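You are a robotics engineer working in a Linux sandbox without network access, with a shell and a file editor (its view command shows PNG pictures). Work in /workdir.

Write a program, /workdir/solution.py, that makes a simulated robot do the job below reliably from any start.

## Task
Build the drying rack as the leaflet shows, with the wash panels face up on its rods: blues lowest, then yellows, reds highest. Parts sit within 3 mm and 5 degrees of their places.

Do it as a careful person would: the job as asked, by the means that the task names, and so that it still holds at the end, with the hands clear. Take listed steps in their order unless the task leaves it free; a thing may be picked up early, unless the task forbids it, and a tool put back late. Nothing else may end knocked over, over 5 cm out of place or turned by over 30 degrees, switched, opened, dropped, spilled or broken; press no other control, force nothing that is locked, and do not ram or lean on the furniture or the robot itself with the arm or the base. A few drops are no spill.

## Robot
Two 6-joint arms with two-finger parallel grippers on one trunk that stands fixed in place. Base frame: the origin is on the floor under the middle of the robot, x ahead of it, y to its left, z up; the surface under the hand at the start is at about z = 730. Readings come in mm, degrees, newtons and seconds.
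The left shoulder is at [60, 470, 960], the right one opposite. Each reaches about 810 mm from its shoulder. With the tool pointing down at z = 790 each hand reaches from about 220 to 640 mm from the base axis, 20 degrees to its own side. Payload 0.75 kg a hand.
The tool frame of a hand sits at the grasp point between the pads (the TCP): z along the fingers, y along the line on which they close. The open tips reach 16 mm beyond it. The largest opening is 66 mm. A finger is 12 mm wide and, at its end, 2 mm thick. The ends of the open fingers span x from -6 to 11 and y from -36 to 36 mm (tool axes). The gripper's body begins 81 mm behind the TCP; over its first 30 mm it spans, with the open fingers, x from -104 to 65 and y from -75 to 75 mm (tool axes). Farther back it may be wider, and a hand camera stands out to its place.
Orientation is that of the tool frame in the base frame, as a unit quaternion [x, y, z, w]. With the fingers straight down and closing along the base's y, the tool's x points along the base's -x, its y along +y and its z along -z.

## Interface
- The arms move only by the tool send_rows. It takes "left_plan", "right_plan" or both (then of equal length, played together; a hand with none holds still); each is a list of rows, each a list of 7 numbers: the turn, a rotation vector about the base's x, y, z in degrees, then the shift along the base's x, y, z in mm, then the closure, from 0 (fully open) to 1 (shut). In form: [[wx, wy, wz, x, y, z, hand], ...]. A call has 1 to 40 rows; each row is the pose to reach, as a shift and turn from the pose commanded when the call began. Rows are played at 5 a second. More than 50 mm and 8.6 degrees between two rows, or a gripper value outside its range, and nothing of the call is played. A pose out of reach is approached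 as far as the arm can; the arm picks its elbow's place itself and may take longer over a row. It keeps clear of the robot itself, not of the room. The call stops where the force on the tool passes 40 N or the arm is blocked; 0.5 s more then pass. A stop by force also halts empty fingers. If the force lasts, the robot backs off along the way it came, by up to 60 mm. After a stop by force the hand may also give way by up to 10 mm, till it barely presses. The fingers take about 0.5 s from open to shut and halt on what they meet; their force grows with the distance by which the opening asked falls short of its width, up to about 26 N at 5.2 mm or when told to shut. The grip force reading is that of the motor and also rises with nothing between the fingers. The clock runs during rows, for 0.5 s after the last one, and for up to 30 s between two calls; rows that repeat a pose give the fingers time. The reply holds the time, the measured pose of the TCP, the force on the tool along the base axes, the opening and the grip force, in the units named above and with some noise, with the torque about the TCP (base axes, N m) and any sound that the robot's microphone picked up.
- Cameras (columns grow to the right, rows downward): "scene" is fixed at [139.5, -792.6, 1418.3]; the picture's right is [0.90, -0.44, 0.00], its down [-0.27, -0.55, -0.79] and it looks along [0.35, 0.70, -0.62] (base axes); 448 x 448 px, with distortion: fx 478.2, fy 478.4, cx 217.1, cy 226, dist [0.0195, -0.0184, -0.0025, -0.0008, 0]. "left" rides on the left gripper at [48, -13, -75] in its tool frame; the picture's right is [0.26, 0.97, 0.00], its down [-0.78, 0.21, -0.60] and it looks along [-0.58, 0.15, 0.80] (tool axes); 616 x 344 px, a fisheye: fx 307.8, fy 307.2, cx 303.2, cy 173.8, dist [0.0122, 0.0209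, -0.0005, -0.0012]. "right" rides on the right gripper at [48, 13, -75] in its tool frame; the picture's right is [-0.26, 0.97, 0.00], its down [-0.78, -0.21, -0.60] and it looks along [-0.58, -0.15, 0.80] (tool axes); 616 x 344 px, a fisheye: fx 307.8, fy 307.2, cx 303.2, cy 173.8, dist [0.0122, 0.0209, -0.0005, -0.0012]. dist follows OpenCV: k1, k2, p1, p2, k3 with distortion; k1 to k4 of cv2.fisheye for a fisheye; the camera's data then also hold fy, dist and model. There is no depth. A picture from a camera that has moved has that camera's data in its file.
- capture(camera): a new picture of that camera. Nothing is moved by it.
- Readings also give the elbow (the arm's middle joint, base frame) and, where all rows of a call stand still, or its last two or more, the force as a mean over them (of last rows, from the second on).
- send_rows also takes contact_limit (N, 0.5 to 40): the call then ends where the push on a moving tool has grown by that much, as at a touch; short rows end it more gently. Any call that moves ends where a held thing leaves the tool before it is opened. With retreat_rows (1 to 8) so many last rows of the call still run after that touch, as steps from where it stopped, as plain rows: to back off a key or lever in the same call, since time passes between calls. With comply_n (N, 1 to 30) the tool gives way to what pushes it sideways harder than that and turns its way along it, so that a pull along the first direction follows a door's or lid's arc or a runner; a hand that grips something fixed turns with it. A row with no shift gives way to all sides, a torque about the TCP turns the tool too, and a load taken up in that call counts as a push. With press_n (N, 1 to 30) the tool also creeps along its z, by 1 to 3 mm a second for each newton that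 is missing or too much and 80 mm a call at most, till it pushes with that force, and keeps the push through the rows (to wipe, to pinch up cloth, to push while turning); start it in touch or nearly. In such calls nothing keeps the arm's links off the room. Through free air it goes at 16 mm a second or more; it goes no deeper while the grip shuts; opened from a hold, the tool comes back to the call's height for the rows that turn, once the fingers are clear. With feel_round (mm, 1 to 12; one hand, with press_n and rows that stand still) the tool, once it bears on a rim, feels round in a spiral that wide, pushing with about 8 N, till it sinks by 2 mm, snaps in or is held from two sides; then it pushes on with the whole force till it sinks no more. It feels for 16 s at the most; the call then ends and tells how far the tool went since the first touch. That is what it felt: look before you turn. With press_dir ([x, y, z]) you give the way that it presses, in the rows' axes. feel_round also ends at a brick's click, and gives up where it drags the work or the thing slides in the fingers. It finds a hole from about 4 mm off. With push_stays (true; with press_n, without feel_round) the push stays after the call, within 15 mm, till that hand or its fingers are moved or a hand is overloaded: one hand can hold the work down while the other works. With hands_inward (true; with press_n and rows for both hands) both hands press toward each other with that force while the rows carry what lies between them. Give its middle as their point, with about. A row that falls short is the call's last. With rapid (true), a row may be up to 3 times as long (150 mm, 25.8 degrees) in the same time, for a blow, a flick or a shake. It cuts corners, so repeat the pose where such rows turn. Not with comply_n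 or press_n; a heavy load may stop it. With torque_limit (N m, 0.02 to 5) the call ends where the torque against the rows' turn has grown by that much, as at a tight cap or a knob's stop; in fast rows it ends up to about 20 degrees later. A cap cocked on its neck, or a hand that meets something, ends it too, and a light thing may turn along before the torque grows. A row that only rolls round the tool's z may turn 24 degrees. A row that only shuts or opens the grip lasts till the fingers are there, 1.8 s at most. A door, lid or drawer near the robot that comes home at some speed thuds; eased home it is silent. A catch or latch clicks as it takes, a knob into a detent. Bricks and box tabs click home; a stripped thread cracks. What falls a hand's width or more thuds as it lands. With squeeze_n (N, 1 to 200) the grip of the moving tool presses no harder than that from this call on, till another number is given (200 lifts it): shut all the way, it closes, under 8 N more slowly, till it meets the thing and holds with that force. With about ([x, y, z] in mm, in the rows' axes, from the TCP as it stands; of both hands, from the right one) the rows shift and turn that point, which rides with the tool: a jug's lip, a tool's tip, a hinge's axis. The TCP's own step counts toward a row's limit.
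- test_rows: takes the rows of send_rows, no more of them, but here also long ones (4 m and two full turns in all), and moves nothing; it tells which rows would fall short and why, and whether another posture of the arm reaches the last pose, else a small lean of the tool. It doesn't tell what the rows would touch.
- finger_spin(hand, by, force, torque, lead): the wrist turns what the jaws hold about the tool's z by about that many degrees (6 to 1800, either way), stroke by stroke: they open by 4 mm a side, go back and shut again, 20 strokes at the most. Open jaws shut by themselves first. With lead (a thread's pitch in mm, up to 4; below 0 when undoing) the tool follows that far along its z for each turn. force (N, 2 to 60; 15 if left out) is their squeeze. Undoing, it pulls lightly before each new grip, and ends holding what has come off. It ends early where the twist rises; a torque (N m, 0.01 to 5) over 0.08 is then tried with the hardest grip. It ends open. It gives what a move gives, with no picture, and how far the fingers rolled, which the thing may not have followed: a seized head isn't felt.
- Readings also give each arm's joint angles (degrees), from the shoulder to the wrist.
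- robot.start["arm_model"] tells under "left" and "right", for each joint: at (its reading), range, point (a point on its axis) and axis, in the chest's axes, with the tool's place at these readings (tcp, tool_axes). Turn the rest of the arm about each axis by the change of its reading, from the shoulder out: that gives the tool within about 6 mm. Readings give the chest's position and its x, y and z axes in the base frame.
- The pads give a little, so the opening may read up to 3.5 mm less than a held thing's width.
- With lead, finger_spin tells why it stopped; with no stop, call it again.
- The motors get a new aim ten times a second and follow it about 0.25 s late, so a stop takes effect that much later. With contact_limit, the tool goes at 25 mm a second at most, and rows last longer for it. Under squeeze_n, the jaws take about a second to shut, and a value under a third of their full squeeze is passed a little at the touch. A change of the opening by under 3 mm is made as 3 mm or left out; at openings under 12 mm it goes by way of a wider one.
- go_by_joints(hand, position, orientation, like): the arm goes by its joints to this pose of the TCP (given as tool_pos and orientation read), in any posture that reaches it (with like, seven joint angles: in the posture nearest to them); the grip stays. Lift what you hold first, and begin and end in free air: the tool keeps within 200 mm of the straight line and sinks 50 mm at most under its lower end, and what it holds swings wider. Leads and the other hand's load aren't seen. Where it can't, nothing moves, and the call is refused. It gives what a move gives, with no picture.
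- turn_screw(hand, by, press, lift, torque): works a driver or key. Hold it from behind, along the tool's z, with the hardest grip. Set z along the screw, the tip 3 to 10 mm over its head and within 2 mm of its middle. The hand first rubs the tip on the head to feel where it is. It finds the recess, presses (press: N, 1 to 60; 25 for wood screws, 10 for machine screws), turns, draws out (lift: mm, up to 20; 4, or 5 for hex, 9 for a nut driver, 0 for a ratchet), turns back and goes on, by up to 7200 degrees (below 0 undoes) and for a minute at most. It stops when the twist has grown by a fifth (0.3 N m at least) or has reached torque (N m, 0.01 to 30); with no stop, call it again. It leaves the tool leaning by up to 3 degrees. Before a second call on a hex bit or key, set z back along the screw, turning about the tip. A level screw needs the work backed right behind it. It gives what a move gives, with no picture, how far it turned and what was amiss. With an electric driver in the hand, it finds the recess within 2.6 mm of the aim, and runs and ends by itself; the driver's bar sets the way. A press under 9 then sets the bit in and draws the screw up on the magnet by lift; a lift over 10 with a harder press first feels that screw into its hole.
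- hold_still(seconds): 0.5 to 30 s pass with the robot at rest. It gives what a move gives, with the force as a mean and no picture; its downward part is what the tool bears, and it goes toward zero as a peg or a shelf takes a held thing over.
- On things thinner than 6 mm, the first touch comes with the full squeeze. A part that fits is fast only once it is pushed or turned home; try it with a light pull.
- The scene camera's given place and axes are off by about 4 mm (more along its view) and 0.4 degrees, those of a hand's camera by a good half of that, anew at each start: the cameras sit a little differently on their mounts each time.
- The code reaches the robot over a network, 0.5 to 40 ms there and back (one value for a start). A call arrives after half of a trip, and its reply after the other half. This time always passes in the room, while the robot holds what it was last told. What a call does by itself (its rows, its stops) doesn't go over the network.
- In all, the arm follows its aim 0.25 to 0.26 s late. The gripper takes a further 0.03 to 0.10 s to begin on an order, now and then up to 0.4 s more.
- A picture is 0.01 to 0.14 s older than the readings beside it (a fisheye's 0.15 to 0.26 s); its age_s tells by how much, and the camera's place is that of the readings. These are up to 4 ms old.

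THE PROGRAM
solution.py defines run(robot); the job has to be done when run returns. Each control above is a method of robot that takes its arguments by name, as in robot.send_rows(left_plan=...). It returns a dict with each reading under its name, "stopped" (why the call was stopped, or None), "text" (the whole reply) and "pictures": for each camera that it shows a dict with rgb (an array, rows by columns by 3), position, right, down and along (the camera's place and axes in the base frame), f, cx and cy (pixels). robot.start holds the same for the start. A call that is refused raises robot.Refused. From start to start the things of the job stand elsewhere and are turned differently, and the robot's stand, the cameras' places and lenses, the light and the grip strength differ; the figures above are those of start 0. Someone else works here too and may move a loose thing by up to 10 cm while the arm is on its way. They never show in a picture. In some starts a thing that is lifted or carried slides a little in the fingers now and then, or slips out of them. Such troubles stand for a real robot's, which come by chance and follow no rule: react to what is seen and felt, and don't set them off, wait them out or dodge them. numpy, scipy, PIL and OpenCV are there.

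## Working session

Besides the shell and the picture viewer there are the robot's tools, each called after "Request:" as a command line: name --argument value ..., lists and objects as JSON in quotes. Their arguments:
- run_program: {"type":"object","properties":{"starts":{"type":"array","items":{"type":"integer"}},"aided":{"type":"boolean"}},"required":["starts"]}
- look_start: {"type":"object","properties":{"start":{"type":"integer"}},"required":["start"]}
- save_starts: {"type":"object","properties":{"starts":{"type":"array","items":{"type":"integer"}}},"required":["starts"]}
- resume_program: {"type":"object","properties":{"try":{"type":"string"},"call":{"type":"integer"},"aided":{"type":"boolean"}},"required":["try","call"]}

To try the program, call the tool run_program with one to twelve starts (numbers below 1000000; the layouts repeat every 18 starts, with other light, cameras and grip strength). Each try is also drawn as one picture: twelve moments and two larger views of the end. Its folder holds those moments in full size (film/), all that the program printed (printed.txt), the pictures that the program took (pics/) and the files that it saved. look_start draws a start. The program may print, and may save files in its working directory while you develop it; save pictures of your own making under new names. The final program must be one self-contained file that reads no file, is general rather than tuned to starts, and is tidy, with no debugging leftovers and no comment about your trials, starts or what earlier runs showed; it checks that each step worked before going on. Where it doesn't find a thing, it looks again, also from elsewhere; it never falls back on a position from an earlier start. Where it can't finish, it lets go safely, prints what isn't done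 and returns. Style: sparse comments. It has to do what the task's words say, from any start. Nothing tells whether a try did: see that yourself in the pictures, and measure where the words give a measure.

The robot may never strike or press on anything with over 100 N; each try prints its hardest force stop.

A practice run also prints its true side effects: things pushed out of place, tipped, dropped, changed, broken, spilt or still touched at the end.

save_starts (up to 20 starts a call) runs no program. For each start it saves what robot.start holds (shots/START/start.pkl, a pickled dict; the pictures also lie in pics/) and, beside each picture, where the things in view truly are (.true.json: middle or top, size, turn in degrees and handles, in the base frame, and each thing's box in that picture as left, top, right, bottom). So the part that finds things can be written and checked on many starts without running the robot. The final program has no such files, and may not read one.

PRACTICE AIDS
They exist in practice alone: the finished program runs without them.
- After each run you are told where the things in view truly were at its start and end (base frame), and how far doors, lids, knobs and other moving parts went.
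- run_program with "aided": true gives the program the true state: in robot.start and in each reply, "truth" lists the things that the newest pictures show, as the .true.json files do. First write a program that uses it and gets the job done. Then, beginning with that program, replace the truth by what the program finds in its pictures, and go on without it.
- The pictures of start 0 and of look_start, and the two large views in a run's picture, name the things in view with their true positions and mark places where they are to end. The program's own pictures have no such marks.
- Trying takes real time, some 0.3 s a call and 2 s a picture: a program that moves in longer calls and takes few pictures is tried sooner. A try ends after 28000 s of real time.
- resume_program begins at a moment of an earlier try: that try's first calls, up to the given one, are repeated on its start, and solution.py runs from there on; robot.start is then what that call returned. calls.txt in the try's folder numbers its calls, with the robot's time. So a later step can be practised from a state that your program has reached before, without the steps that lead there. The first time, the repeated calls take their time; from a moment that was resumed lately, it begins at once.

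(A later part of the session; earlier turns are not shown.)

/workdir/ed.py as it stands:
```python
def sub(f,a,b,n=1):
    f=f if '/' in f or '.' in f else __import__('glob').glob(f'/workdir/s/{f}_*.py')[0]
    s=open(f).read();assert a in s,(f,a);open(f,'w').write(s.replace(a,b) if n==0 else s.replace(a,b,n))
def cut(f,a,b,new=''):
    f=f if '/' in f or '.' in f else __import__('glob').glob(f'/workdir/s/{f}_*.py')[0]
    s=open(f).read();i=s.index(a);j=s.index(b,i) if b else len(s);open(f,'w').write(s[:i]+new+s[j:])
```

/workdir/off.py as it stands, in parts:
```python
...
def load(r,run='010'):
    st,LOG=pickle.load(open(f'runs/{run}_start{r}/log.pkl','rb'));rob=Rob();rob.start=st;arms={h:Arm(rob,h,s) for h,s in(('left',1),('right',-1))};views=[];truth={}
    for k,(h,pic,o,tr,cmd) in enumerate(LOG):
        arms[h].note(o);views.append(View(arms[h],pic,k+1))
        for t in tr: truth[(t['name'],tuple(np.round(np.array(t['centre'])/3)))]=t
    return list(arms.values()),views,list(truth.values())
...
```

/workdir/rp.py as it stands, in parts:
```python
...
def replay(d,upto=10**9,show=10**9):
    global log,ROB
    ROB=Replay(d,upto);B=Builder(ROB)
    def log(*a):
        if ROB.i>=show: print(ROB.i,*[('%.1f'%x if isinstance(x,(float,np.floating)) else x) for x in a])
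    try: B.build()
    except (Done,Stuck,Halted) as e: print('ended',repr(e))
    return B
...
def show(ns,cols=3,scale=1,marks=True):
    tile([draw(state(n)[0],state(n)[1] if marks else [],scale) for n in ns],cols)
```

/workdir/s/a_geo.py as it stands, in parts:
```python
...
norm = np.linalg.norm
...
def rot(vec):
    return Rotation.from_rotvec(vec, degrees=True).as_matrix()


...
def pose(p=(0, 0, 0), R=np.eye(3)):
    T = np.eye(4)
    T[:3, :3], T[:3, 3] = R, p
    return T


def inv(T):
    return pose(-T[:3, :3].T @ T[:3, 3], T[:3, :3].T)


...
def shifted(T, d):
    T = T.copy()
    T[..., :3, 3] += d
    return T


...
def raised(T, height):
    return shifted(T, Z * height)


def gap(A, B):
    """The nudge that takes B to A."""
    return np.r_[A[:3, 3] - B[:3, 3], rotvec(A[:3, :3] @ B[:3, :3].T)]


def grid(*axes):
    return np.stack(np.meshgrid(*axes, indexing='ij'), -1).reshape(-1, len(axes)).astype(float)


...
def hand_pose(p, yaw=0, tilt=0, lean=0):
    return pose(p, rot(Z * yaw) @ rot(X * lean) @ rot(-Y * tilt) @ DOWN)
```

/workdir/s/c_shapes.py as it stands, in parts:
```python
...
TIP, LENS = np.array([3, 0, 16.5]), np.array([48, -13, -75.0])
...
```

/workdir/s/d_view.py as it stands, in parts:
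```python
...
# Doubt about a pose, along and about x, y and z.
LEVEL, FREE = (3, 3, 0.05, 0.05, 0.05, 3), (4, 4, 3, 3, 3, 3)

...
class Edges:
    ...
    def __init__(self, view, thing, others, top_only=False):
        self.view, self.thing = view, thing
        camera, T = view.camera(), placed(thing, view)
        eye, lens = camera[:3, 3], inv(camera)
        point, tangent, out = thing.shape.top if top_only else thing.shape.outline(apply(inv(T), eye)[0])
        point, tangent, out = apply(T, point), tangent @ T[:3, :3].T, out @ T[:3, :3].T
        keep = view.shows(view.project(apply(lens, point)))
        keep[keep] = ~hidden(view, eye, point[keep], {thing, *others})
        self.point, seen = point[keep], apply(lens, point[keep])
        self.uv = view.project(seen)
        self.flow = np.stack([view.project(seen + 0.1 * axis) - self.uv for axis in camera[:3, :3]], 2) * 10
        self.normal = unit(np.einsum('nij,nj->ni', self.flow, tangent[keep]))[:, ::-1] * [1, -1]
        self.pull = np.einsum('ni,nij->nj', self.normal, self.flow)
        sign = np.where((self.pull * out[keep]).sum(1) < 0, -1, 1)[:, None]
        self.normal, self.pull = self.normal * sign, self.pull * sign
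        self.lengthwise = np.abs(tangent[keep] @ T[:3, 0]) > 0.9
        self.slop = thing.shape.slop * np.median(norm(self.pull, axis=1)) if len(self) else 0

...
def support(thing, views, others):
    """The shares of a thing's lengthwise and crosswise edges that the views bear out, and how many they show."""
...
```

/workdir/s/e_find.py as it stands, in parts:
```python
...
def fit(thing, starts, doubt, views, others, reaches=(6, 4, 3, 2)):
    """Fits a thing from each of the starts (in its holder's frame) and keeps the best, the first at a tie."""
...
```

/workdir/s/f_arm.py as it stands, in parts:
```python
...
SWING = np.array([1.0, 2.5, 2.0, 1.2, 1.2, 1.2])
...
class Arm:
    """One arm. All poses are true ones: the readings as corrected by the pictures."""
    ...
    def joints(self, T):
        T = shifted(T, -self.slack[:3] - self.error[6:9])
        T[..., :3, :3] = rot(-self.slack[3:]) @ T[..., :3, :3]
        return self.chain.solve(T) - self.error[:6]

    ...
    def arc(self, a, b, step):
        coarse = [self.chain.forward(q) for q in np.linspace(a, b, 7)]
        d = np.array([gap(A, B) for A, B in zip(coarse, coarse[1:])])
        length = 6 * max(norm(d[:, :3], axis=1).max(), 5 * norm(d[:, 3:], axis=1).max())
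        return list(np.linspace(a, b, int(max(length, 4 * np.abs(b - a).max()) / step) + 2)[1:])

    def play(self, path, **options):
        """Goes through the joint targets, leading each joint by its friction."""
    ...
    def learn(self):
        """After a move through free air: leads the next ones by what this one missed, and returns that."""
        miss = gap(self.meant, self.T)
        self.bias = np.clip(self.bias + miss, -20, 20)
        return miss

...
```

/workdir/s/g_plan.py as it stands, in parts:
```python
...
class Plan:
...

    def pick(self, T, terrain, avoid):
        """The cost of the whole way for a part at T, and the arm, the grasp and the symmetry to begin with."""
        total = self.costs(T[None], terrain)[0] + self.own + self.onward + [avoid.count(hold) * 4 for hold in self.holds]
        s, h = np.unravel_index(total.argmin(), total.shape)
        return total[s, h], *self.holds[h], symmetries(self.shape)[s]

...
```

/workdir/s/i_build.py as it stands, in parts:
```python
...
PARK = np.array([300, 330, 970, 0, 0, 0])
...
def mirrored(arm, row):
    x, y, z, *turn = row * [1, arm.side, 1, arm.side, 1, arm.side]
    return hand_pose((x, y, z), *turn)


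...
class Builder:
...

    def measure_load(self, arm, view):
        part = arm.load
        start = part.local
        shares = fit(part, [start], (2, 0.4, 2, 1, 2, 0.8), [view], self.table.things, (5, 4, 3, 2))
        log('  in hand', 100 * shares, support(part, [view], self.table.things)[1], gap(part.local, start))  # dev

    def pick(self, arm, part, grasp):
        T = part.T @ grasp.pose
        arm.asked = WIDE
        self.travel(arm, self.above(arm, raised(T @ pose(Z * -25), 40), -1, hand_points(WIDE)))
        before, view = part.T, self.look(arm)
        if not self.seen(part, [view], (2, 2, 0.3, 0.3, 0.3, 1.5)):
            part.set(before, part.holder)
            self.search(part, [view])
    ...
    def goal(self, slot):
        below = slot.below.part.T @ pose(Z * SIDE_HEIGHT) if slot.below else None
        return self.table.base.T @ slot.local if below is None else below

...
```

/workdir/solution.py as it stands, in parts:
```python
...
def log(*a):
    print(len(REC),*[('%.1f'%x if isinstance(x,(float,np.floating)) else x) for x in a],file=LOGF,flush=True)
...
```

View /workdir/start0/pics/000_scene.png

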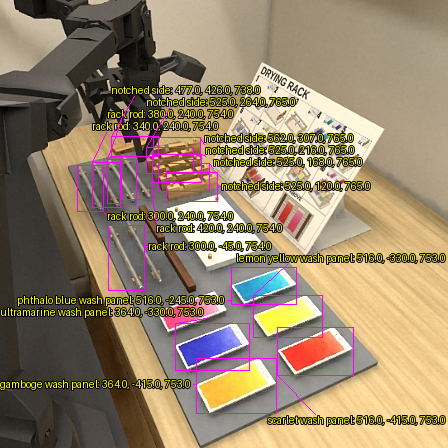

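```bash
cd /workdir && cat runs/011_start0/log.txt | cut -c1-200 | tail -90; cat t13.py t14.py; tail -30 solution.py
```

```text
50   found side [91.4 66.8] 56.6 [480.8 422.  738. ] [   6.6 -124.1 -124.1] True
50   found rod [96.2 62.1] 92.6 [303.4 -44.3 756.6] [  8.9 -11.5 -89.3] True
50 panel ultramarine 240.2 [ 370.6 -327.2  753.5]
50 panel gamboge 41.5 [ 370.8 -412.   753.5]
50 panel scarlet 6.2 [ 522.8 -411.7  753.6]
50 panel phthalo 194.8 [ 522.4 -242.   753.6]
50 panel rose 342.3 [ 370.4 -242.4  753.6]
50 panel lemon 58.8 [ 522.4 -326.8  753.5]
50 plan the left side, 18 mm up 7.5 left from [566.2 309.7 760. ] grasp [-14.    0.   35.1   0.  -22.    0. ] 38
53   look 25 [ 0.1 -0.3  0.6 -0.1 -0.  -0.1] [0. 0. 0.]
53   seen side [77.8 75.4] [79. 59.] [ 0.1  0.1 -0.1 -0.   0.1 -0.1]
55   settle [ 0.3 -0.5 -0.  -0.   0.3 -0.3]
56   down [ 2.3 -0.3  2.2 -0.2 -0.6  0.3]
58   settle [-0.6  1.4  1.5  0.1 -0.1  0.1]
59   settle [ 0.3 -1.2 -0.9  0.1 -0.1 -0. ]
60   settle [ 0.9 -0.2  0.9 -0.2  0.   0.2]
61   down [ 1.7 -0.6  0.6 -0.3 -0.5  0.1]
62   gripped 14.9 [ 1.8 -0.8  1.1 -0.2 -0.6  0.2]
64   look 26 [ 0.3  0.1  1.  -0.  -0.1 -0. ] [0. 0. 0.]
64   in hand [68.2 90.3] [42. 29.] [-0.3  0.1  0.6  0.3 -0.1  0.1]
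66   look 27 [ 0.2 -0.3  0.2  0.  -0.1  0. ] [ 0.5 -0.2  0.2]
66   in hand [93.2 87.5] [42. 30.] [-0.1  0.   0.6  0.2 -0.2  0.1]
67   settle [-2.7 -3.2 -0.3  0.1 -0.1 -0.5]
68   settle [-0.8 -0.7  0.2 -0.2 -0.2 -0.3]
69   settle [ 3.3  0.9  1.4 -0.4  0.1  0.1]
70   settle [-1.7  0.8 -1.7  0.5 -0.1 -0. ]
71   settle [-0.7 -0.5  0.8  0.1  0.2  0.2]
72   settle [-1.2 -0.7 -1.2 -0.1  0.1 -0. ]
73   put True [ 1.3 -1.   9.4  0.2 -0.6 -0. ]
74   look 28 [-0.1 -0.1  0.5  0.  -0.   0.1] [-0.2  0.1  0. ]
74   in hand [95.5 78.1] [42. 30.] [-0.   0.2 -0.2 -0.7  0.1  0.2]
75   pressed [ 2.3 -1.3  6.5  0.  -0.9 -0.1]
76   look 29 [-0.1 -0.1  0.5  0.  -0.   0. ] [-0.  0.  0.]
76   in hand [93.2 71.9] [42. 30.] [ 0.4  0.5 -3.1 -1.1  0.4  0.5]
80   look 30 [ 0.  -0.5  0.2  0.  -0.1  0. ] [0.3 0.1 0.4]
80   in hand [78.  79.3] [39. 27.] [ 1.1  0.  -2.  -0.3  0.6 -0.1]
81   settle [-2.   2.  -5.7  0.4  0.6  0. ]
82   settle [ 0.4 -0.4 -0.9  0.3 -0.1  0.1]
83   settle [ 0.4 -0.9 -0.6  0.   0.  -0.1]
84   settle [-0.4  2.3  0.5 -0.1  0.1  0.1]
85   settle [ 0.  -1.8  0.7  0.  -0.1  0. ]
86   settle [ 0.3 -0.4 -0.1 -0.1  0.2  0.1]
87   put True [ 2.8 -1.8 11.7 -0.2 -0.6 -0.2]
88   look 31 [-0.3 -0.3  0.5  0.  -0.   0.1] [-0.3  0.6  0.1]
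88   in hand [88.1 90.9] [40. 31.] [-0.6  0.2  0.8 -0.1  0.2 -0.4]
89   pressed [ 4.4 -2.4  8.  -0.3 -1.  -0.2]
90   look 32 [-0.1 -0.4  0.3  0.  -0.   0.1] [-0.1  0.2  0.1]
90   in hand [54.8 37.8] [40. 35.] [ 1.   0.5 -0.3 -0.1  0.8 -0.2]
94   look 33 [-0.1 -0.3  0.1  0.   0.   0. ] [-0.3 -0.1  0. ]
94   in hand [29.3 36.7] [39. 28.] [-0.5 -0.6 -0.4  1.2 -1.2 -0.6]
95   settle [ -2.5   3.3 -10.8   0.9   0.6  -0.2]
96   settle [ 0.6 -1.6  1.3 -0.1 -0.2  0.1]
97   settle [-0.4  1.1 -3.5  0.2  0.6 -0.1]
98   settle [ 0.4 -0.9  3.2 -0.3 -0.5  0.2]
99   settle [-0.1  1.7 -2.4  0.1  0.2 -0.1]
100   settle [-1.4 -1.8 -0.2  0.3 -0.1 -0.2]
101   put True [ 0.9 -0.1  6.2  0.  -0.7 -0.2]
102   look 34 [-0.1 -0.2  0.4  0.   0.   0.1] [ 0.  -0.1  0. ]
102   in hand [58.1 40. ] [41. 33.] [ 0.4  0.1 -0.6  0.5  1.4 -0.3]
103   pressed [ 2.2 -0.3  4.1 -0.  -1.1 -0.2]
104   look 35 [-0.2 -0.2  0.4  0.1  0.   0.1] [0.  0.1 0.1]
104   in hand [54.5 30.6] [42. 34.] [ 0.1  0.3 -1.1 -0.7 -0.5  0.2]
108   look 36 [ 0.7 -0.9  0.2 -0.1 -0.1 -0. ] [-0.5  0.3 -0. ]
108   in hand [58.1 59.5] [41. 35.] [ 0.6 -0.2 -2.5  0.3  1.2 -0.2]
109   settle [-3.   1.5 -6.9  0.9  0.4 -0.3]
110   settle [ 0.9  1.5 -2.5 -0.   0.3  0.1]
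111   settle [ 0.1 -1.4  1.2 -0.1 -0.   0. ]
112   settle [ 0.4  2.  -1.4  0.1  0.1  0. ]
113   settle [-0.7 -1.1 -0.3  0.2 -0.1  0.1]
114   settle [ 0.8  0.   0.1 -0.  -0.   0.1]
115   put True [ 1.3 -0.2 -1.1 -0.2 -0.4 -0. ]
116   look 37 [ 0.  -0.1  0.6  0.1  0.   0. ] [-0.1 -0.4 -0. ]
116   in hand [65.1 44.4] [41. 34.] [ 0.  -0.1 -0.2  0.5  2.  -0.5]
117   pressed [ 1.4 -0.1 -2.5  0.1 -0.3  0.2]
118   look 38 [ 0.  -0.3  0.1  0.1  0.1  0. ] [ 0.1 -0.3 -0. ]
118   in hand [60.6 54.1] [31. 35.] [ 0.2  0.2 -1.   0.1 -0.3  0.2]
123   look 39 [-0.2 -0.1  0.2  0.1  0.  -0.1] [ 0.8 -0.3 -0.4]
123   seen side [93.7 86.9] [77. 59.] [ 0.4 -0.2 -0.  -0.  -0.1 -0.3]
123   placed [ 0.3  0.5 -0.  -0.  -0.1 -0.2]
123 plan the right side, 18 mm up 14.3 left from [529.6 266.7 760. ] grasp [-14.    0.   35.1   0.  -22.    0. ] 38
125   look 40 [ 0.2  0.1  0.7  0.  -0.1 -0. ] [-0.4 -0.6  0.1]
125   seen side [95.8 85. ] [69. 58.] [-0.  -0.1  0.   0.1  0.   0.1]
127   settle [ 0.3  4.3 -1.1  0.2 -0.1  0.4]
128   settle [-0.6 -0.5  0.5 -0.1  0.1 -0.1]
129   down [ 1.  -0.5 -1.4 -0.   0.   0. ]
130   gripped 15.2 [ 0.8 -1.  -0.4 -0.1 -0.1 -0.1]
132   look 41 [ 0.3  0.1  0.8 -0.  -0.2 -0. ] [0. 0. 0.]
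132   in hand [70.5 80. ] [42. 28.] [-0.4 -0.2  0.4  0.7 -0.5  0.3]
133 STOPPED stopped in row 6 (left hand): the held thing left the tool; the commanded pose is now the measured one
138 cpu 42.8
import pickle,sys,numpy as np
np.set_printoptions(precision=2,suppress=True,linewidth=200)
R=pickle.load(open(f'runs/{sys.argv[1]}/R.pkl','rb'))
for i in range(0,len(R),8):
    g=R[i:i+8];m=np.array([r[4] for r in g]);sg=np.array([-1,1,1,-1,1,-1]) if g[0][0]=='left' else 1
    d=np.array([r[5]-np.delete(r[6],2)*sg for r in g])
    print(g[0][:4],'mean',m.mean(0)[:3].round(1),'sd',m.std(0,ddof=1),'joint sd',d.std(0,ddof=1))
exec(open('off.py').read())
np.set_printoptions(precision=2,suppress=True,linewidth=200)
R=pickle.load(open(f'runs/013_start3/R.pkl','rb'));st,rec=pickle.load(open('runs/013_start3/rec.pkl','rb'));ch=Chain(st['arm_model']['left'],st['chest position'])
for i,r in enumerate(R[:32]):
    T=ch.forward(r[5]);o=rec[i+1][2];qr=np.delete(r[6],2)*[-1,1,1,-1,1,-1];P=pose(o['left_tool_pos'],Rotation.from_quat(o['left_orientation']).as_matrix())
    print(r[2],r[3],(T[:3,3]-[490,45,880]).round(1),'miss',r[4].round(1),'dq',r[5]-qr,'fk-read',gap(ch.forward(qr),P)[:3].round(1),'t',round(o['time_s']-rec[i][2]['time_s'],1),len(rec[i+1][1]['left_plan']))
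print(rec[5][2]['text'])
    def __getattr__(s,n):
        def f(**k):
            o=getattr(s.r,n)(**k);REC.append((n,k,_slim(o)))
            if o.get('stopped'): log('STOPPED',o['stopped'])
            if 'sound' in o.get('text','').lower() or 'thud' in o.get('text',''): log('SOUND',[l for l in o['text'].splitlines() if 'sound' in l.lower() or 'thud' in l])
            return o
        return f
_run=run
def run(robot):
    global LOGF
    LOGF=open('log.txt','w');t0=_t.process_time()
    try: _run(_Rec(robot))
    except Exception: log(traceback.format_exc());print(traceback.format_exc()[-300:])
    pickle.dump((_slim(robot.start),REC),open('rec.pkl','wb'));log('cpu',_t.process_time()-t0)

def _run(robot):
    rng=np.random.default_rng(1);R=[]
    for h,sg in(('left',1),('right',-1)):
        arm=Arm(robot,h,sg)
        for T0 in ([hand_pose((490,45,880),0,22),hand_pose((450,230,860),0,12)] if sg>0 else [hand_pose((490,-135,880),0,12)]):
            arm.play(arm.arc(arm.goal,arm.joints(T0),30)+[arm.joints(T0)]*2);arm.learn()
            for amp,n,hold in((1,5,1),(1,1,1),(1.5,1,1),(2,2,1),(2,4,1),(0.5,1,1)):
                for k in range(8):
                    T=shifted(T0,rng.normal(0,1,3));q=arm.joints(T);travel=q-arm.joints(raised(T,15))
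                    start=q-np.where(travel<-0.01,-1,1)*SWING*amp
                    arm.play(arm.arc(arm.goal,start,20)+[start]+list(np.linspace(start,q,n+1))[1:]+[q]*hold)
                    m=gap(arm.meant,arm.T);R.append((h,T0[1,3],amp,n,m,arm.goal.copy(),REC[-1][2][h+'_joint angles']))
        arm.play(arm.arc(arm.goal,arm.joints(mirrored(arm,PARK)),30))
    pickle.dump(R,open('R.pkl','wb'))
```

```bash
cd /workdir && export OMP_NUM_THREADS=1 && python t13.py 013_start3 && python t14.py | cut -c1-220
```

```text
('left', np.float64(45.0), 1, 5) mean [-0.5  1.3  1.9] sd [1.12 0.43 0.79 0.19 0.09 0.11] joint sd [0.13 0.21 0.26 0.16 0.19 0.12]
('left', np.float64(45.0), 1, 1) mean [-2.2 -0.   1.3] sd [1.24 0.66 1.09 0.18 0.08 0.13] joint sd [0.11 0.27 0.6  0.13 0.35 0.18]
('left', np.float64(45.0), 1.5, 1) mean [-1.9 -1.1  0.9] sd [1.75 1.8  1.49 0.14 0.13 0.12] joint sd [0.14 0.53 1.02 0.17 0.55 0.26]
('left', np.float64(45.0), 2, 2) mean [-2.2 -0.2  1.5] sd [1.15 1.23 1.89 0.07 0.09 0.13] joint sd [0.1  0.42 0.8  0.14 0.46 0.28]
('left', np.float64(45.0), 2, 4) mean [-1.   0.7  1.6] sd [1.5  1.21 1.79 0.21 0.16 0.09] joint sd [0.09 0.5  0.94 0.2  0.46 0.24]
('left', np.float64(45.0), 0.5, 1) mean [-0.5  1.3  1.5] sd [0.65 2.04 1.13 0.19 0.13 0.12] joint sd [0.19 0.53 0.98 0.12 0.59 0.09]
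('left', np.float64(230.0), 1, 5) mean [ 1.2 -0.  -1.5] sd [0.53 0.59 0.66 0.12 0.13 0.14] joint sd [0.1  0.14 0.15 0.15 0.11 0.15]
('left', np.float64(230.0), 1, 1) mean [ 0.6 -0.3 -1.1] sd [0.73 0.6  0.6  0.14 0.08 0.08] joint sd [0.1  0.14 0.17 0.19 0.17 0.22]
('left', np.float64(230.0), 1.5, 1) mean [ 0.  -0.  -0.9] sd [0.93 1.25 1.31 0.05 0.08 0.12] joint sd [0.18 0.19 0.3  0.14 0.24 0.24]
('left', np.float64(230.0), 2, 2) mean [ 0.5 -0.7 -1. ] sd [1.81 1.43 1.08 0.15 0.08 0.13] joint sd [0.23 0.26 0.46 0.22 0.3  0.27]
('left', np.float64(230.0), 2, 4) mean [ 0.6 -0.3 -1.8] sd [0.84 0.84 1.13 0.11 0.11 0.09] joint sd [0.14 0.17 0.13 0.14 0.15 0.24]
('left', np.float64(230.0), 0.5, 1) mean [1.3 0.5 0.2] sd [1.57 0.95 1.43 0.15 0.14 0.11] joint sd [0.18 0.35 0.46 0.23 0.26 0.29]
('right', np.float64(-135.0), 1, 5) mean [0.9 0.7 1.4] sd [0.69 0.96 0.85 0.07 0.06 0.18] joint sd [0.08 0.12 0.27 0.11 0.22 0.16]
('right', np.float64(-135.0), 1, 1) mean [0.6 0.4 0.7] sd [0.84 1.43 1.1  0.12 0.14 0.06] joint sd [0.12 0.38 0.63 0.11 0.41 0.14]
('right', np.float64(-135.0), 1.5, 1) mean [1.7 0.2 0.1] sd [1.93 0.92 1.85 0.12 0.06 0.14] joint sd [0.17 0.32 0.57 0.14 0.37 0.22]
('right', np.float64(-135.0), 2, 2) mean [1.4 0.3 2. ] sd [1.41 1.71 1.11 0.12 0.08 0.1 ] joint sd [0.19 0.35 0.52 0.08 0.29 0.25]
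('right', np.float64(-135.0), 2, 4) mean [1.8 0.5 1.2] sd [1.23 1.05 0.84 0.16 0.12 0.12] joint sd [0.12 0.22 0.37 0.08 0.23 0.16]
('right', np.float64(-135.0), 0.5, 1) mean [-0.   1.6  2.8] sd [1.29 0.89 1.01 0.1  0.14 0.1 ] joint sd [0.14 0.24 0.45 0.14 0.31 0.22]
1 5 [0.3 0.8 0.3] miss [-1.   1.3  1.1  0.4 -0.1  0.5] dq [-0.15 -0.16  0.05  0.58  0.51 -0.81] fk-read [-0.3 -0.1 -0.4] t 2.3 9
1 5 [-1.3  0.9  0.4] miss [0.7 1.8 2.1 0.2 0.  0.6] dq [ 0.03 -0.07 -0.29  0.34  0.62 -0.53] fk-read [-0.1  0.2 -0.2] t 2.4 9
1 5 [-0.5  0.6  0.4] miss [ 0.1  1.1  1.5  0.4 -0.2  0.4] dq [-0.13  0.03 -0.16  0.51  0.56 -0.63] fk-read [0.4 0.  0.8] t 2.3 9
1 5 [0.3 0.  0.5] miss [ 0.1  1.9  2.9  0.1 -0.2  0.5] dq [-0.   -0.32  0.14  0.47  0.29 -0.61] fk-read [-0.4  0.2  0.2] t 2.4 9
1 5 [-0.7 -0.2 -0.5] miss [ 0.9  1.2  1.2 -0.1 -0.1  0.6] dq [ 0.1  -0.1   0.1   0.23  0.06 -0.51] fk-read [-0.2 -0.3  0.5] t 2.3 9
1 5 [ 0.6  0.  -0.3] miss [-2.2  0.5  3.   0.3 -0.2  0.3] dq [-0.28 -0.53  0.43  0.57  0.31 -0.72] fk-read [-0.3 -0.1 -0.3] t 2.4 9
1 5 [-0.8 -0.3  0. ] miss [-1.3  1.3  1.1  0.5 -0.1  0.4] dq [-0.21 -0.12  0.13  0.62  0.54 -0.79] fk-read [-0.  -0.1  0.5] t 2.5 10
1 5 [-0.3  1.3  1. ] miss [-1.6  1.2  2.3  0.2  0.   0.4] dq [-0.06 -0.5   0.47  0.19  0.34 -0.56] fk-read [-0.1 -0.6 -0.1] t 2.4 9
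1 1 [-2.7 -1.9 -0.2] miss [-1.7  0.5  2.1  0.2  0.   0.4] dq [-0.17 -0.3   0.14  0.28  0.5  -0.66] fk-read [-0.1 -0.3 -0.1] t 1.9 7
1 1 [-0.4  0.2  0.2] miss [-0.3  0.   2.   0.4  0.   0.3] dq [-0.15  0.14 -0.62  0.31  0.92 -0.33] fk-read [ 0.1 -0.2  0.1] t 1.8 6
1 1 [ 2.1 -1.1 -0.4] miss [-2.1 -1.1  2.9  0.2 -0.1  0.4] dq [-0.33 -0.11 -0.32  0.3   0.71 -0.62] fk-read [-0.  0.  0.] t 1.7 6
1 1 [2.  0.6 0.7] miss [-4.4  0.6  0.3  0.4  0.   0.3] dq [-0.42 -0.55  1.1   0.5   0.1  -0.87] fk-read [ 0.2 -0.3  0.6] t 2.0 7
1 1 [-0.5 -1.6  0.2] miss [-1.3  0.4  0.7  0.  -0.1  0.4] dq [-0.18 -0.19  0.28  0.39  0.17 -0.75] fk-read [-0.  -0.2  0.1] t 1.9 7
1 1 [ 0.1 -1.2 -0.7] miss [-3.3  0.3  0.9  0.1 -0.1  0. ] dq [-0.3  -0.53  0.93  0.29 -0.16 -0.61] fk-read [-0.   0.1  0.5] t 1.8 6
1 1 [-0.1 -0.9 -0.1] miss [-2.  -0.9 -0.3  0.5 -0.2  0.4] dq [-0.4   0.15 -0.26  0.59  0.44 -0.9 ] fk-read [-0.2  0.4 -0.5] t 1.9 7
1 1 [ 0.1  0.  -0.5] miss [-2.7  0.1  1.8  0.   0.   0.4] dq [-0.32 -0.4   0.41  0.2   0.32 -0.69] fk-read [0.5 0.4 0.1] t 1.8 6
1.5 1 [0.6 0.9 0.3] miss [-3.  -0.5  0.6  0.4 -0.1  0.3] dq [-0.42 -0.23  0.3   0.47  0.33 -0.68] fk-read [ 0.2  0.2 -0.3] t 2.1 8
1.5 1 [-0.8  0.7 -0.5] miss [-3.  -1.1  0.3  0.3  0.   0.1] dq [-0.35 -0.1   0.07  0.24  0.27 -0.51] fk-read [-0.4  0.2 -0.4] t 2.0 7
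1.5 1 [ 0.9 -1.1  0.9] miss [-2.3 -1.1 -1.9  0.2 -0.2 -0.1] dq [-0.33 -0.11  0.48  0.52 -0.27 -0.62] fk-read [-0.5 -0.2 -0.8] t 2.2 8
1.5 1 [-0.  -1.2 -0.3] miss [-0.8 -4.6  0.5  0.2  0.   0. ] dq [-0.41  0.94 -1.87  0.18  1.18 -0.3 ] fk-read [-0.3 -0.2 -0.2] t 1.9 7
1.5 1 [ 0.1  0.3 -1. ] miss [-1.4  1.9  2.8  0.3 -0.3  0.2] dq [-0.21 -0.63  0.66  0.61  0.2  -0.52] fk-read [ 0.2  0.3 -0.3] t 2.0 7
1.5 1 [-1.1  0.2 -0.5] miss [-2.3 -0.3  1.6  0.   0.  -0. ] dq [-0.2  -0.44  0.56  0.15 -0.05 -0.45] fk-read [-0.1 -0.2  0.1] t 2.1 8
1.5 1 [ 0.2  0.8 -1.6] miss [-4.1 -1.6  0.6  0.2 -0.2  0.2] dq [-0.56 -0.27  0.45  0.42  0.03 -0.83] fk-read [0.1 0.5 0.1] t 1.9 7
1.5 1 [ 0.3  1.2 -0.3] miss [ 1.7 -1.4  2.6  0.4 -0.2  0.1] dq [-0.13  0.57 -1.6   0.4   1.24  0.04] fk-read [-0.  -0.1 -0.4] t 2.2 8
2 2 [-0.8  0.8  0.3] miss [-2.4  1.3  1.8  0.2  0.   0. ] dq [-0.14 -0.64  0.91  0.33 -0.02 -0.47] fk-read [-0.3 -0.4  0.1] t 2.6 10
2 2 [ 0.9 -0.3 -1.5] miss [-2.1  0.3  3.6  0.3 -0.2  0.3] dq [-0.28 -0.43  0.19  0.38  0.55 -0.64] fk-read [ 0.2 -0.   0.3] t 2.3 9
2 2 [-0.1 -0.4  0.8] miss [-3.4  1.  -0.   0.4 -0.1 -0. ] dq [-0.27 -0.6   1.27  0.47 -0.23 -0.56] fk-read [-0.1 -0.6  0.6] t 2.6 10
2 2 [ 0.2 -1.6 -1.2] miss [-1.9  0.9  3.   0.3 -0.1  0.3] dq [-0.22 -0.4   0.29  0.39  0.46 -0.52] fk-read [0.  0.  0.5] t 2.3 9
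2 2 [ 0.9  0.7 -0.6] miss [-1.8 -1.4  4.3  0.4  0.   0.2] dq [-0.31  0.01 -0.78  0.28  1.17 -0.19] fk-read [-0.2 -0.4  0.3] t 2.4 9
2 2 [-0.   0.4  0.5] miss [-4.1 -0.5 -0.1  0.4 -0.2  0.3] dq [-0.5  -0.45  0.91  0.69 -0.04 -1.15] fk-read [-0.1 -0.3 -0.2] t 2.5 10
2 2 [ 0.9  0.3 -0.1] miss [-1.1 -0.5 -0.6  0.3  0.   0.1] dq [-0.24  0.17 -0.1   0.26  0.33 -0.37] fk-read [0.5 0.  0.6] t 2.4 9
2 2 [-0.3  1.1 -2.3] miss [-0.6 -2.2  0.3  0.3 -0.1  0.2] dq [-0.28  0.52 -0.92  0.36  0.73 -0.43] fk-read [-0.1 -0.5  0.5] t 2.3 9
time_s: 14.9
left_tool_pos: [488.4, 43.6, 878.3]
left_orientation: [0.005, 0.982, 0.0, 0.19]
left_force: [-0.3, 1.0, 0.9]
left_wrist_torque: [-0.06, 0.01, -0.03]
left_opening: 65.9
left_grip_force: 0.0
left_joint angles: [50.3, 46.8, 0.0, 54.3, -18.2, 65.5, 55.4]
left_elbow: [226.0, 270.0, 1122.1]
right_tool_pos: [327.4, -131.7, 1036.2]
right_orientation: [-0.003, 1.0, -0.007, -0.007]
right_force: [0.9, 0.5, -0.1]
right_wrist_torque: [-0.01, 0.0, 0.01]
right_opening: 65.9
right_grip_force: 0.1
right_joint angles: [51.6, 15.0, 0.0, 74.7, 0.1, 91.4, 51.3]
right_elbow: [143.9, -364.1, 1233.9]
left joints allow a turn about the tool's z of: [230.0, -120.0]
chest position: [0.1, 0.1, 960.1]
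chest axes: [[1.0, 0.0, 0.0], [0.0, 1.0, 0.0], [0.0, 0.0, 1.0]]
```

```bash
cd /workdir && cat > x3.py <<'EOF'
def _run(robot):
    rng=np.random.default_rng(1);R=[]
    for h,sg in(('left',1),('right',-1)):
        arm=Arm(robot,h,sg)
        for T0 in ([hand_pose((490,45,880),0,22)] if sg>0 else [hand_pose((490,-135,880),0,12)]):
            arm.play(arm.arc(arm.goal,arm.joints(T0),30)+[arm.joints(T0)]*2);arm.learn()
            for name,amp,prof,hold in(('lin5',1,np.linspace(1,0,6),1),('lin12',1,np.linspace(1,0,13),1),('lin30',1,np.linspace(1,0,31),1),('geo12',1.3,np.linspace(1,0,13)**2.5,1),('lin5h8',1,np.linspace(1,0,6),8),('big25',2,np.linspace(1,0,26)**2,1)):
                for k in range(10):
                    T=shifted(T0,rng.normal(0,1,3));q=arm.joints(T);travel=q-arm.joints(raised(T,15))
                    sw=-np.where(travel<-0.01,-1,1)*SWING*amp
                    arm.play(arm.arc(arm.goal,q+sw,20)+[q+sw*f for f in prof]+[q]*hold)
                    m=gap(arm.meant,arm.T);R.append((h,name,m,arm.goal.copy(),arm.q.copy()))
            for rep in range(2):
                arm.play(arm.arc(arm.goal,q+sw,20)+[q+sw*f for f in np.linspace(1,.5,10)])
                for k in range(24):
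                    arm.play([q+sw*(.5-.025*(k+j/2)) for j in(1,2)]);R.append((h,'creep',gap(arm.meant,arm.T),arm.goal.copy(),arm.q.copy()))
                for k in range(6):
                    arm.play([arm.goal]*3);R.append((h,'hold',gap(arm.meant,arm.T),arm.goal.copy(),arm.q.copy()))
        arm.play(arm.arc(arm.goal,arm.joints(mirrored(arm,PARK)),30))
    pickle.dump(R,open('R.pkl','wb'))
EOF
python mk.py dev "$(cat x3.py)"
```

```text
1344 lines
```

Request:
run_program --starts '[3]'

```text
start 3: the program ran to its end; ended at 707 s after 248 calls; force stops 0; side effects: none; picture: runs/014_start3/film.png
truly, at the start (base frame, mm): notched side middle [625.0, 120.0, 765.0], turned -90.0 degrees; rack rod middle [400.0, 240.0, 754.0], turned -90.0 degrees; ultramarine wash panel middle [464.0, -330.0, 753.0], turned -90.0 degrees; notched side middle [625.0, 168.0, 765.0], turned -90.0 degrees; rack rod middle [440.0, 240.0, 754.0], turned -90.0 degrees; phthalo blue wash panel middle [616.0, -245.0, 753.0], turned -90.0 degrees; notched side middle [625.0, 216.0, 765.0], turned -90.0 degrees; rack rod middle [480.0, 240.0, 754.0], turned -90.0 degrees; gamboge wash panel middle [464.0, -415.0, 753.0], turned -90.0 degrees; notched side middle [625.0, 264.0, 765.0], turned -90.0 degrees; rack rod middle [520.0, 240.0, 754.0], turned -90.0 degrees; lemon yellow wash panel middle [616.0, -330.0, 753.0], turned -90.0 degrees; notched side middle [625.0, 312.0, 765.0], turned -90.0 degrees; rack rod middle [400.0, -45.0, 754.0], turned -90.0 degrees; scarlet wash panel middle [616.0, -415.0, 753.0], turned -90.0 degrees; notched side middle [625.0, 360.0, 765.0], turned -90.0 degrees
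truly, at the end (base frame, mm): notched side middle [625.0, 120.0, 765.0], turned -90.0 degrees; rack rod middle [400.0, 240.0, 754.0], turned -90.0 degrees; ultramarine wash panel middle [464.0, -330.0, 753.0], turned -90.0 degrees; notched side middle [625.0, 168.0, 765.0], turned -90.0 degrees; rack rod middle [440.0, 240.0, 754.0], turned -90.0 degrees; phthalo blue wash panel middle [616.0, -245.0, 753.0], turned -90.0 degrees; notched side middle [625.0, 216.0, 765.0], turned -90.0 degrees; rack rod middle [480.0, 240.0, 754.0], turned -90.0 degrees; gamboge wash panel middle [464.0, -415.0, 753.0], turned -90.0 degrees; notched side middle [625.0, 264.0, 765.0], turned -90.0 degrees; rack rod middle [520.0, 240.0, 754.0], turned -90.0 degrees; lemon yellow wash panel middle [616.0, -330.0, 753.0], turned -90.0 degrees; notched side middle [625.0, 312.0, 765.0], turned -90.0 degrees; rack rod middle [400.0, -45.0, 754.0], turned -90.0 degrees; scarlet wash panel middle [616.0, -415.0, 753.0], turned -90.0 degrees; notched side middle [625.0, 360.0, 765.0], turned -90.0 degrees
```

```bash
cd /workdir && cat > t15.py <<'EOF'
import pickle,sys,numpy as np,itertools
np.set_printoptions(precision=2,suppress=True,linewidth=200)
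R=pickle.load(open(f'runs/{sys.argv[1]}/R.pkl','rb'))
for key,g in itertools.groupby(R,key=lambda r:r[:2]):
    g=list(g);m=np.array([r[2] for r in g]);d=np.array([r[3]-r[4] for r in g])
    if key[1] in('creep','hold'):
        if key[0]=='left':
            for r in g[::1]: print(key,r[2][:3].round(1),'dq',r[3]-r[4],'q',(r[4]-g[0][4]))
    else: print(key,'mean',m.mean(0)[:3].round(1),'sd',m.std(0,ddof=1),'joint sd',d.std(0,ddof=1))
EOF
python t15.py 014_start3 | awk 'NR<=36 || NR>66'
```

```text
('left', 'lin5') mean [-1.4  0.8  1.8] sd [0.99 0.54 1.51 0.18 0.17 0.09] joint sd [0.13 0.22 0.33 0.16 0.27 0.2 ]
('left', 'lin12') mean [-1.2  0.1  2.9] sd [0.6  1.02 1.83 0.32 0.21 0.13] joint sd [0.08 0.2  0.26 0.14 0.32 0.14]
('left', 'lin30') mean [-0.7  0.1  3.5] sd [0.61 0.94 1.51 0.24 0.23 0.09] joint sd [0.07 0.15 0.28 0.14 0.26 0.17]
('left', 'geo12') mean [-1.1 -0.4  3.8] sd [0.94 0.94 1.68 0.2  0.18 0.13] joint sd [0.08 0.18 0.35 0.09 0.2  0.13]
('left', 'lin5h8') mean [-1.5  1.1  1.6] sd [0.69 0.91 1.69 0.22 0.16 0.1 ] joint sd [0.08 0.3  0.43 0.13 0.25 0.09]
('left', 'big25') mean [-1.5  0.6  3.3] sd [0.47 0.87 0.97 0.17 0.24 0.13] joint sd [0.08 0.16 0.38 0.18 0.39 0.19]
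('left', 'creep') [-3.1  0.1  2. ] dq [-0.23 -0.56  0.63  0.01  0.08 -0.21] q [0. 0. 0. 0. 0. 0.]
('left', 'creep') [-3.2 -0.   1.5] dq [-0.21 -0.55  0.67 -0.08  0.01 -0.24] q [ 0.03  0.11  0.06  0.15  0.01 -0.03]
('left', 'creep') [-2.8  1.   2.7] dq [-0.13 -0.61  0.54 -0.1   0.32 -0.02] q [ 0.01  0.3   0.29  0.23 -0.36 -0.31]
('left', 'creep') [-2.   0.4  5.4] dq [-0.15 -0.86  0.61  0.07  0.03 -0.14] q [ 0.07  0.67  0.32  0.13 -0.13 -0.25]
('left', 'creep') [-2.2  1.7  3.6] dq [-0.1  -0.8   0.79  0.12  0.13 -0.3 ] q [ 0.07  0.74  0.24  0.14 -0.28 -0.15]
('left', 'creep') [-2.6  1.9  2.9] dq [-0.08 -0.77  0.83 -0.02  0.19 -0.17] q [ 0.1   0.84  0.3   0.34 -0.41 -0.34]
('left', 'creep') [-2.4  2.   2.7] dq [-0.08 -0.57  0.46 -0.    0.54 -0.27] q [ 0.15  0.76  0.77  0.38 -0.82 -0.3 ]
('left', 'creep') [-0.8 -0.1  6. ] dq [-0.1  -0.95  0.75  0.18 -0.45 -0.3 ] q [ 0.22  1.26  0.58  0.25  0.11 -0.33]
('left', 'creep') [-1.6  0.6  3.8] dq [-0.13 -0.73  0.7   0.18 -0.13 -0.23] q [ 0.3   1.17  0.73  0.31 -0.27 -0.45]
('left', 'creep') [-1.5  0.9  3.9] dq [-0.11 -0.66  0.51  0.19  0.13 -0.1 ] q [ 0.33  1.22  1.02  0.36 -0.59 -0.65]
('left', 'creep') [-1.2  0.9  2.2] dq [-0.06 -0.54  0.6   0.12 -0.08 -0.26] q [ 0.33  1.23  1.03  0.49 -0.43 -0.55]
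('left', 'creep') [-0.9  1.6  2.1] dq [-0.05 -0.37  0.29  0.23  0.33 -0.36] q [ 0.37  1.18  1.44  0.45 -0.9  -0.51]
('left', 'creep') [-0.6  0.5  4.3] dq [-0.02 -0.63  0.4   0.04 -0.03  0.1 ] q [ 0.4   1.57  1.43  0.7  -0.61 -1.03]
('left', 'creep') [-1.2  1.7  2.4] dq [-0.01 -0.63  0.72  0.09 -0.01  0.01] q [ 0.43  1.69  1.21  0.71 -0.68 -1.  ]
('left', 'creep') [-1.8  1.6  1.6] dq [-0.03 -0.53  0.64 -0.03  0.11 -0.01] q [ 0.5   1.71  1.39  0.89 -0.87 -1.04]
('left', 'creep') [-1.1  1.9  2.5] dq [ 0.05 -0.45  0.28 -0.11  0.44  0.02] q [ 0.47  1.76  1.85  1.02 -1.26 -1.13]
('left', 'creep') [ 0.7 -1.9  6.3] dq [-0.03 -0.62  0.06 -0.08 -0.39 -0.07] q [ 0.6   2.06  2.17  1.05 -0.48 -1.1 ]
('left', 'creep') [-1.8 -0.5  4.3] dq [-0.16 -0.62  0.35 -0.01  0.09 -0.12] q [ 0.78  2.18  1.98  1.04 -1.02 -1.1 ]
('left', 'creep') [-1.4 -0.7  4.5] dq [-0.15 -0.59  0.27 -0.02  0.05 -0.15] q [ 0.82  2.28  2.16  1.11 -1.05 -1.14]
('left', 'creep') [-2.1  0.6  2.7] dq [-0.09 -0.54  0.46 -0.11  0.21 -0.12] q [ 0.81  2.36  2.08  1.27 -1.27 -1.23]
('left', 'creep') [-1.5  1.3  3. ] dq [-0.06 -0.35  0.01 -0.02  0.74 -0.28] q [ 0.83  2.29  2.62  1.23 -1.85 -1.13]
('left', 'creep') [-1.2  0.6  3. ] dq [-0.02 -0.43  0.19 -0.17  0.3   0.03] q [ 0.84  2.49  2.54  1.45 -1.48 -1.5 ]
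('left', 'creep') [-2.1 -0.   1.9] dq [-0.1  -0.37  0.28 -0.2   0.21  0.22] q [ 0.98  2.56  2.55  1.54 -1.45 -1.74]
('left', 'creep') [-2.   0.6  1.7] dq [-0.11 -0.26  0.08 -0.09  0.57  0.08] q [ 1.03  2.57  2.85  1.49 -1.86 -1.67]
('left', 'hold') [-2.   0.4  2. ] dq [-0.1  -0.31  0.13 -0.17  0.48  0.11] q [0. 0. 0. 0. 0. 0.]
('left', 'hold') [-1.7 -0.1  2.4] dq [-0.13 -0.24 -0.06 -0.07  0.54  0.07] q [ 0.04 -0.08  0.19 -0.09 -0.06  0.04]
('left', 'hold') [-1.7 -0.3  2.7] dq [-0.15 -0.22 -0.16 -0.08  0.62  0.08] q [ 0.05 -0.1   0.29 -0.09 -0.14  0.03]
('left', 'hold') [-1.9 -0.4  3.2] dq [-0.14 -0.34 -0.03 -0.15  0.51  0.09] q [ 0.05  0.02  0.16 -0.02 -0.04  0.02]
('left', 'hold') [-1.9 -0.6  3.5] dq [-0.16 -0.31 -0.13 -0.16  0.59  0.1 ] q [ 0.06  0.    0.26 -0.01 -0.11  0.01]
('left', 'hold') [-2.  -0.7  3.7] dq [-0.17 -0.32 -0.16 -0.16  0.63  0.1 ] q [ 0.08  0.01  0.29 -0.01 -0.15  0.01]
('right', 'lin5') mean [ 0.1  0.2 -0.5] sd [0.85 0.92 0.87 0.11 0.11 0.08] joint sd [0.12 0.18 0.28 0.14 0.2  0.19]
('right', 'lin12') mean [-0.1  0.7  0. ] sd [0.64 0.98 1.52 0.22 0.23 0.15] joint sd [0.09 0.12 0.16 0.11 0.22 0.16]
('right', 'lin30') mean [0.1 0.5 0.5] sd [0.38 0.62 0.89 0.11 0.07 0.07] joint sd [0.06 0.07 0.17 0.13 0.18 0.12]
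('right', 'geo12') mean [0.1 0.4 0.5] sd [0.58 0.5  0.95 0.11 0.17 0.14] joint sd [0.03 0.09 0.18 0.12 0.18 0.12]
('right', 'lin5h8') mean [ 0.   0.9 -0.2] sd [0.5  0.38 0.74 0.1  0.13 0.14] joint sd [0.08 0.12 0.29 0.13 0.3  0.11]
('right', 'big25') mean [0.9 1.1 1.2] sd [0.98 0.87 1.28 0.24 0.33 0.1 ] joint sd [0.07 0.15 0.21 0.13 0.32 0.14]
```

```bash
cd /workdir && export OMP_NUM_THREADS=1 && cat > t16.py <<'EOF'
exec(open('rp.py').read())
B=replay('011_start0')
show([25,26,27,29,31,32,35,38,41],3,1)
EOF
time python t16.py | tail -3
```

```text
ended Halted('stopped in row 6 (left hand): the held thing left the tool; the commanded pose is now the measured one')
real	0m47.635s
user	0m47.071s
sys	0m0.370s
```

View /workdir/v/a.png

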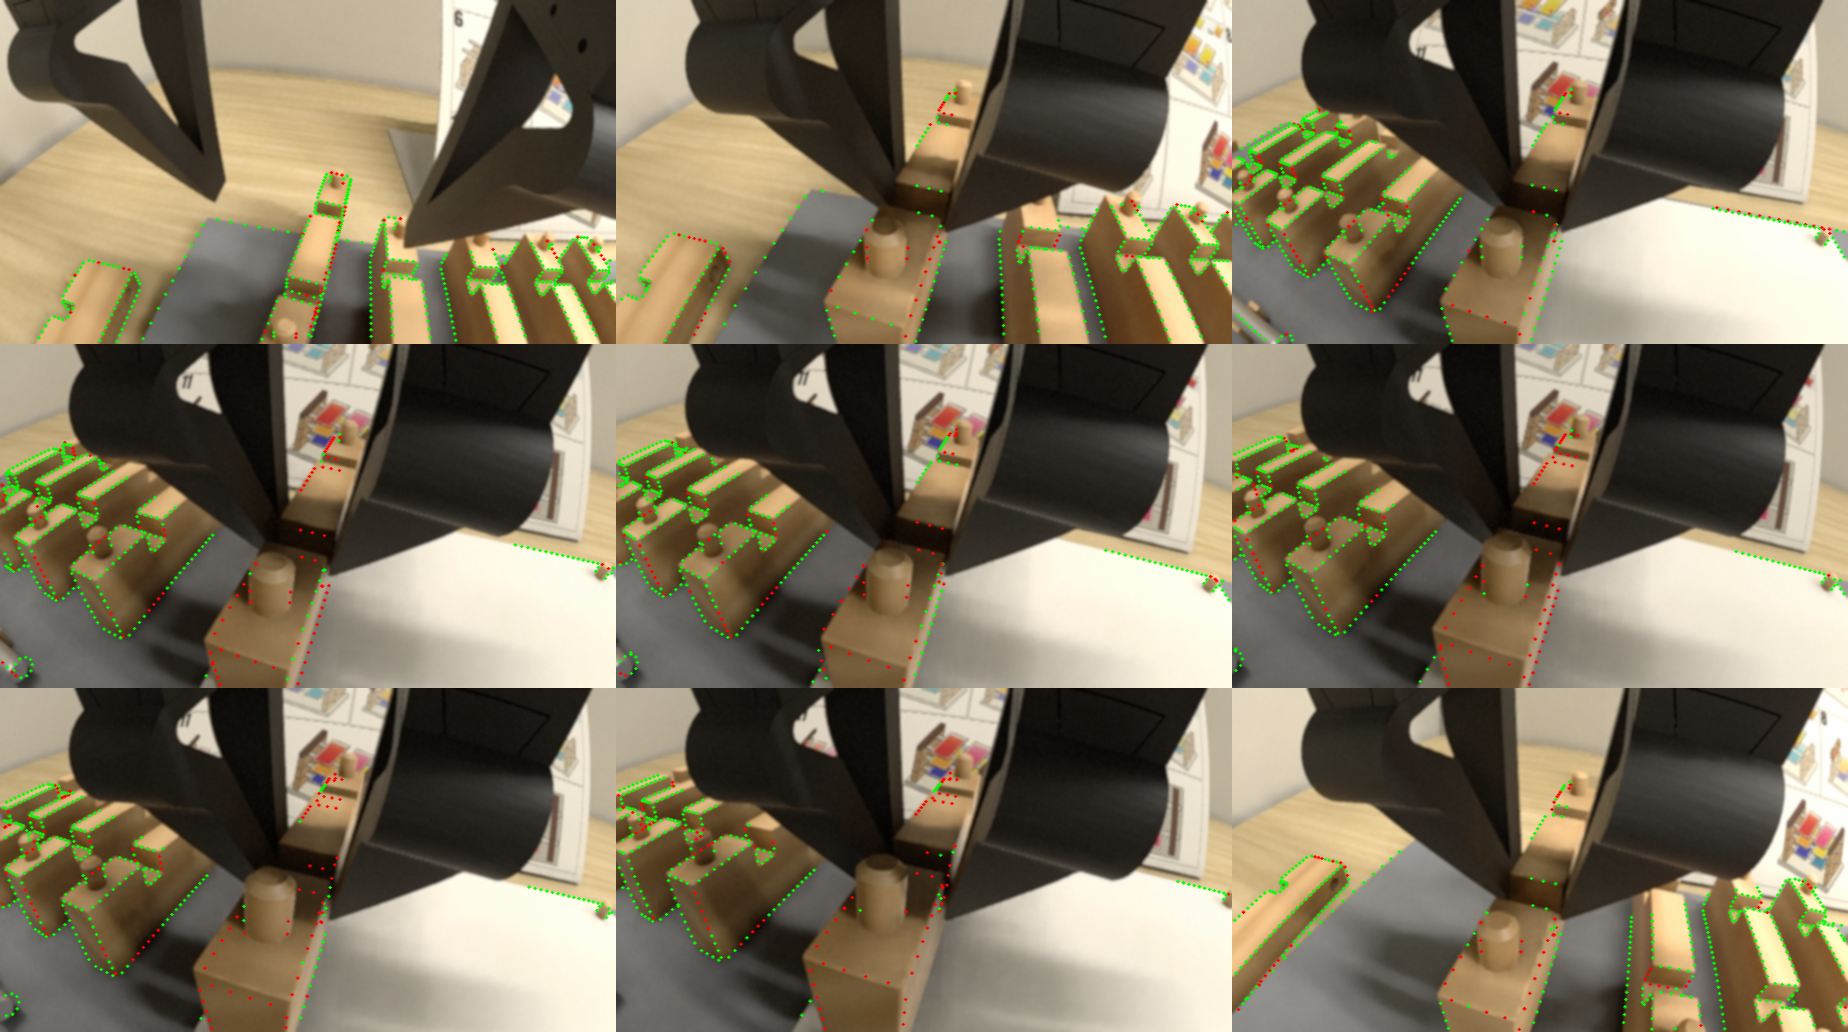

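```bash
cd /workdir && export OMP_NUM_THREADS=1
python - <<'EOF'
from ed import *
sub('d','''        sign = np.where((self.pull * out[keep]).sum(1) < 0, -1, 1)[:, None]
        self.normal, self.pull = self.normal * sign, self.pull * sign
''','''        # Close to the lens, distances count in larger units than pixels.
        scale = np.where((self.pull * out[keep]).sum(1) < 0, -1, 1) * np.maximum(norm(self.pull, axis=1) / 2.8, 1)
        self.normal, self.pull = self.normal * scale[:, None], self.pull / scale[:, None]
''')
cut('i','    def measure_load','    def pick','''    def measure_load(self, arm, view):
        """Refits the held part, which may have slid or swung between the pads."""
        part, pads = arm.load, pose(TIP - Z * 5)
        start = part.local
        shares = fit(part, [start], HELD, [view], self.table.things, (6, 4, 3, 2))
        if shares.min() < 0.72:
            starts = [pads @ pose((x, 0, z), rot(Y * pitch)) @ inv(pads) @ start
                      for x, z, pitch in grid((0, -4, 4), (0, -4, 4), (0, -4, 4, -9, 9))]
            shares = fit(part, starts, HELD, [view], self.table.things, (7, 5, 4, 3, 2))
        log('  in hand', 100 * shares, support(part, [view], self.table.things)[1], gap(part.local, start))  # dev
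        return shares

''')
sub('d',"LEVEL, FREE = (3, 3, 0.05, 0.05, 0.05, 3), (4, 4, 3, 3, 3, 3)","LEVEL, FREE, HELD = (3, 3, 0.05, 0.05, 0.05, 3), (4, 4, 3, 3, 3, 3), (3, 0.3, 3, 0.5, 3, 0.5)")
EOF
sed -i 's/^B=replay.*/B=replay("011_start0",show=60)/' t16.py; python t16.py | grep -E "in hand|seen|placed"
```

```text
64   in hand [77.3 90.3] [42. 29.] [-0.2  0.1  0.6  0.3 -0.1  0.1]
66   in hand [95.5 90.6] [42. 30.] [-0.   0.   0.5  0.1 -0.1  0. ]
74   in hand [90.9 85.2] [42. 25.] [ 0.8 -0.9  5.  -0.8 -0.4 -0.1]
76   in hand [41.5 55.6] [39. 34.] [-8.1  0.  -6.  -0.  -6.3 -0.2]
80   in hand [51.3 78.6] [37. 26.] [ 9.2  0.2 -4.9  0.2  7.9  0. ]
88   in hand [65.9 90.3] [39. 29.] [-0.9  0.3  1.1  0.3  0.1 -0.3]
90   in hand [62.5 91.2] [38. 32.] [-0.5  0.1 -3.9 -0.   0.4 -0.1]
94   in hand [90.2 93.8] [39. 30.] [-0.8  0.2 -0.5 -0.  -1.1  0.5]
102   in hand [95.2 93.8] [40. 30.] [ 0.3  0.2  0.3 -0.1  0.4 -0.1]
104   in hand [97.4 94.1] [37. 32.] [ 0.2  0.2 -2.3 -0.7  0.5 -0. ]
108   in hand [92.5 93.9] [38. 31.] [ 0.4  0.  -0.6  0.1 -0.4  0.1]
116   in hand [97.4 90.6] [36. 30.] [ 0.6 -0.2 -0.3  0.4  3.4 -0.2]
118   in hand [85.7 93.9] [40. 31.] [-0.4  0.1 -0.2  0.3 -1.6  0.2]
123   seen side [94.9 86.9] [77. 59.] [ 0.4 -0.1 -0.  -0.  -0.1 -0.3]
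123   placed [ 0.3  0.5 -0.  -0.  -0.1 -0.2]
125   seen side [95.8 85. ] [69. 58.] [-0.  -0.1  0.   0.1  0.   0.1]
132   in hand [75. 80.] [42. 28.] [-0.3 -0.2  0.3  0.6 -0.3  0.3]
```

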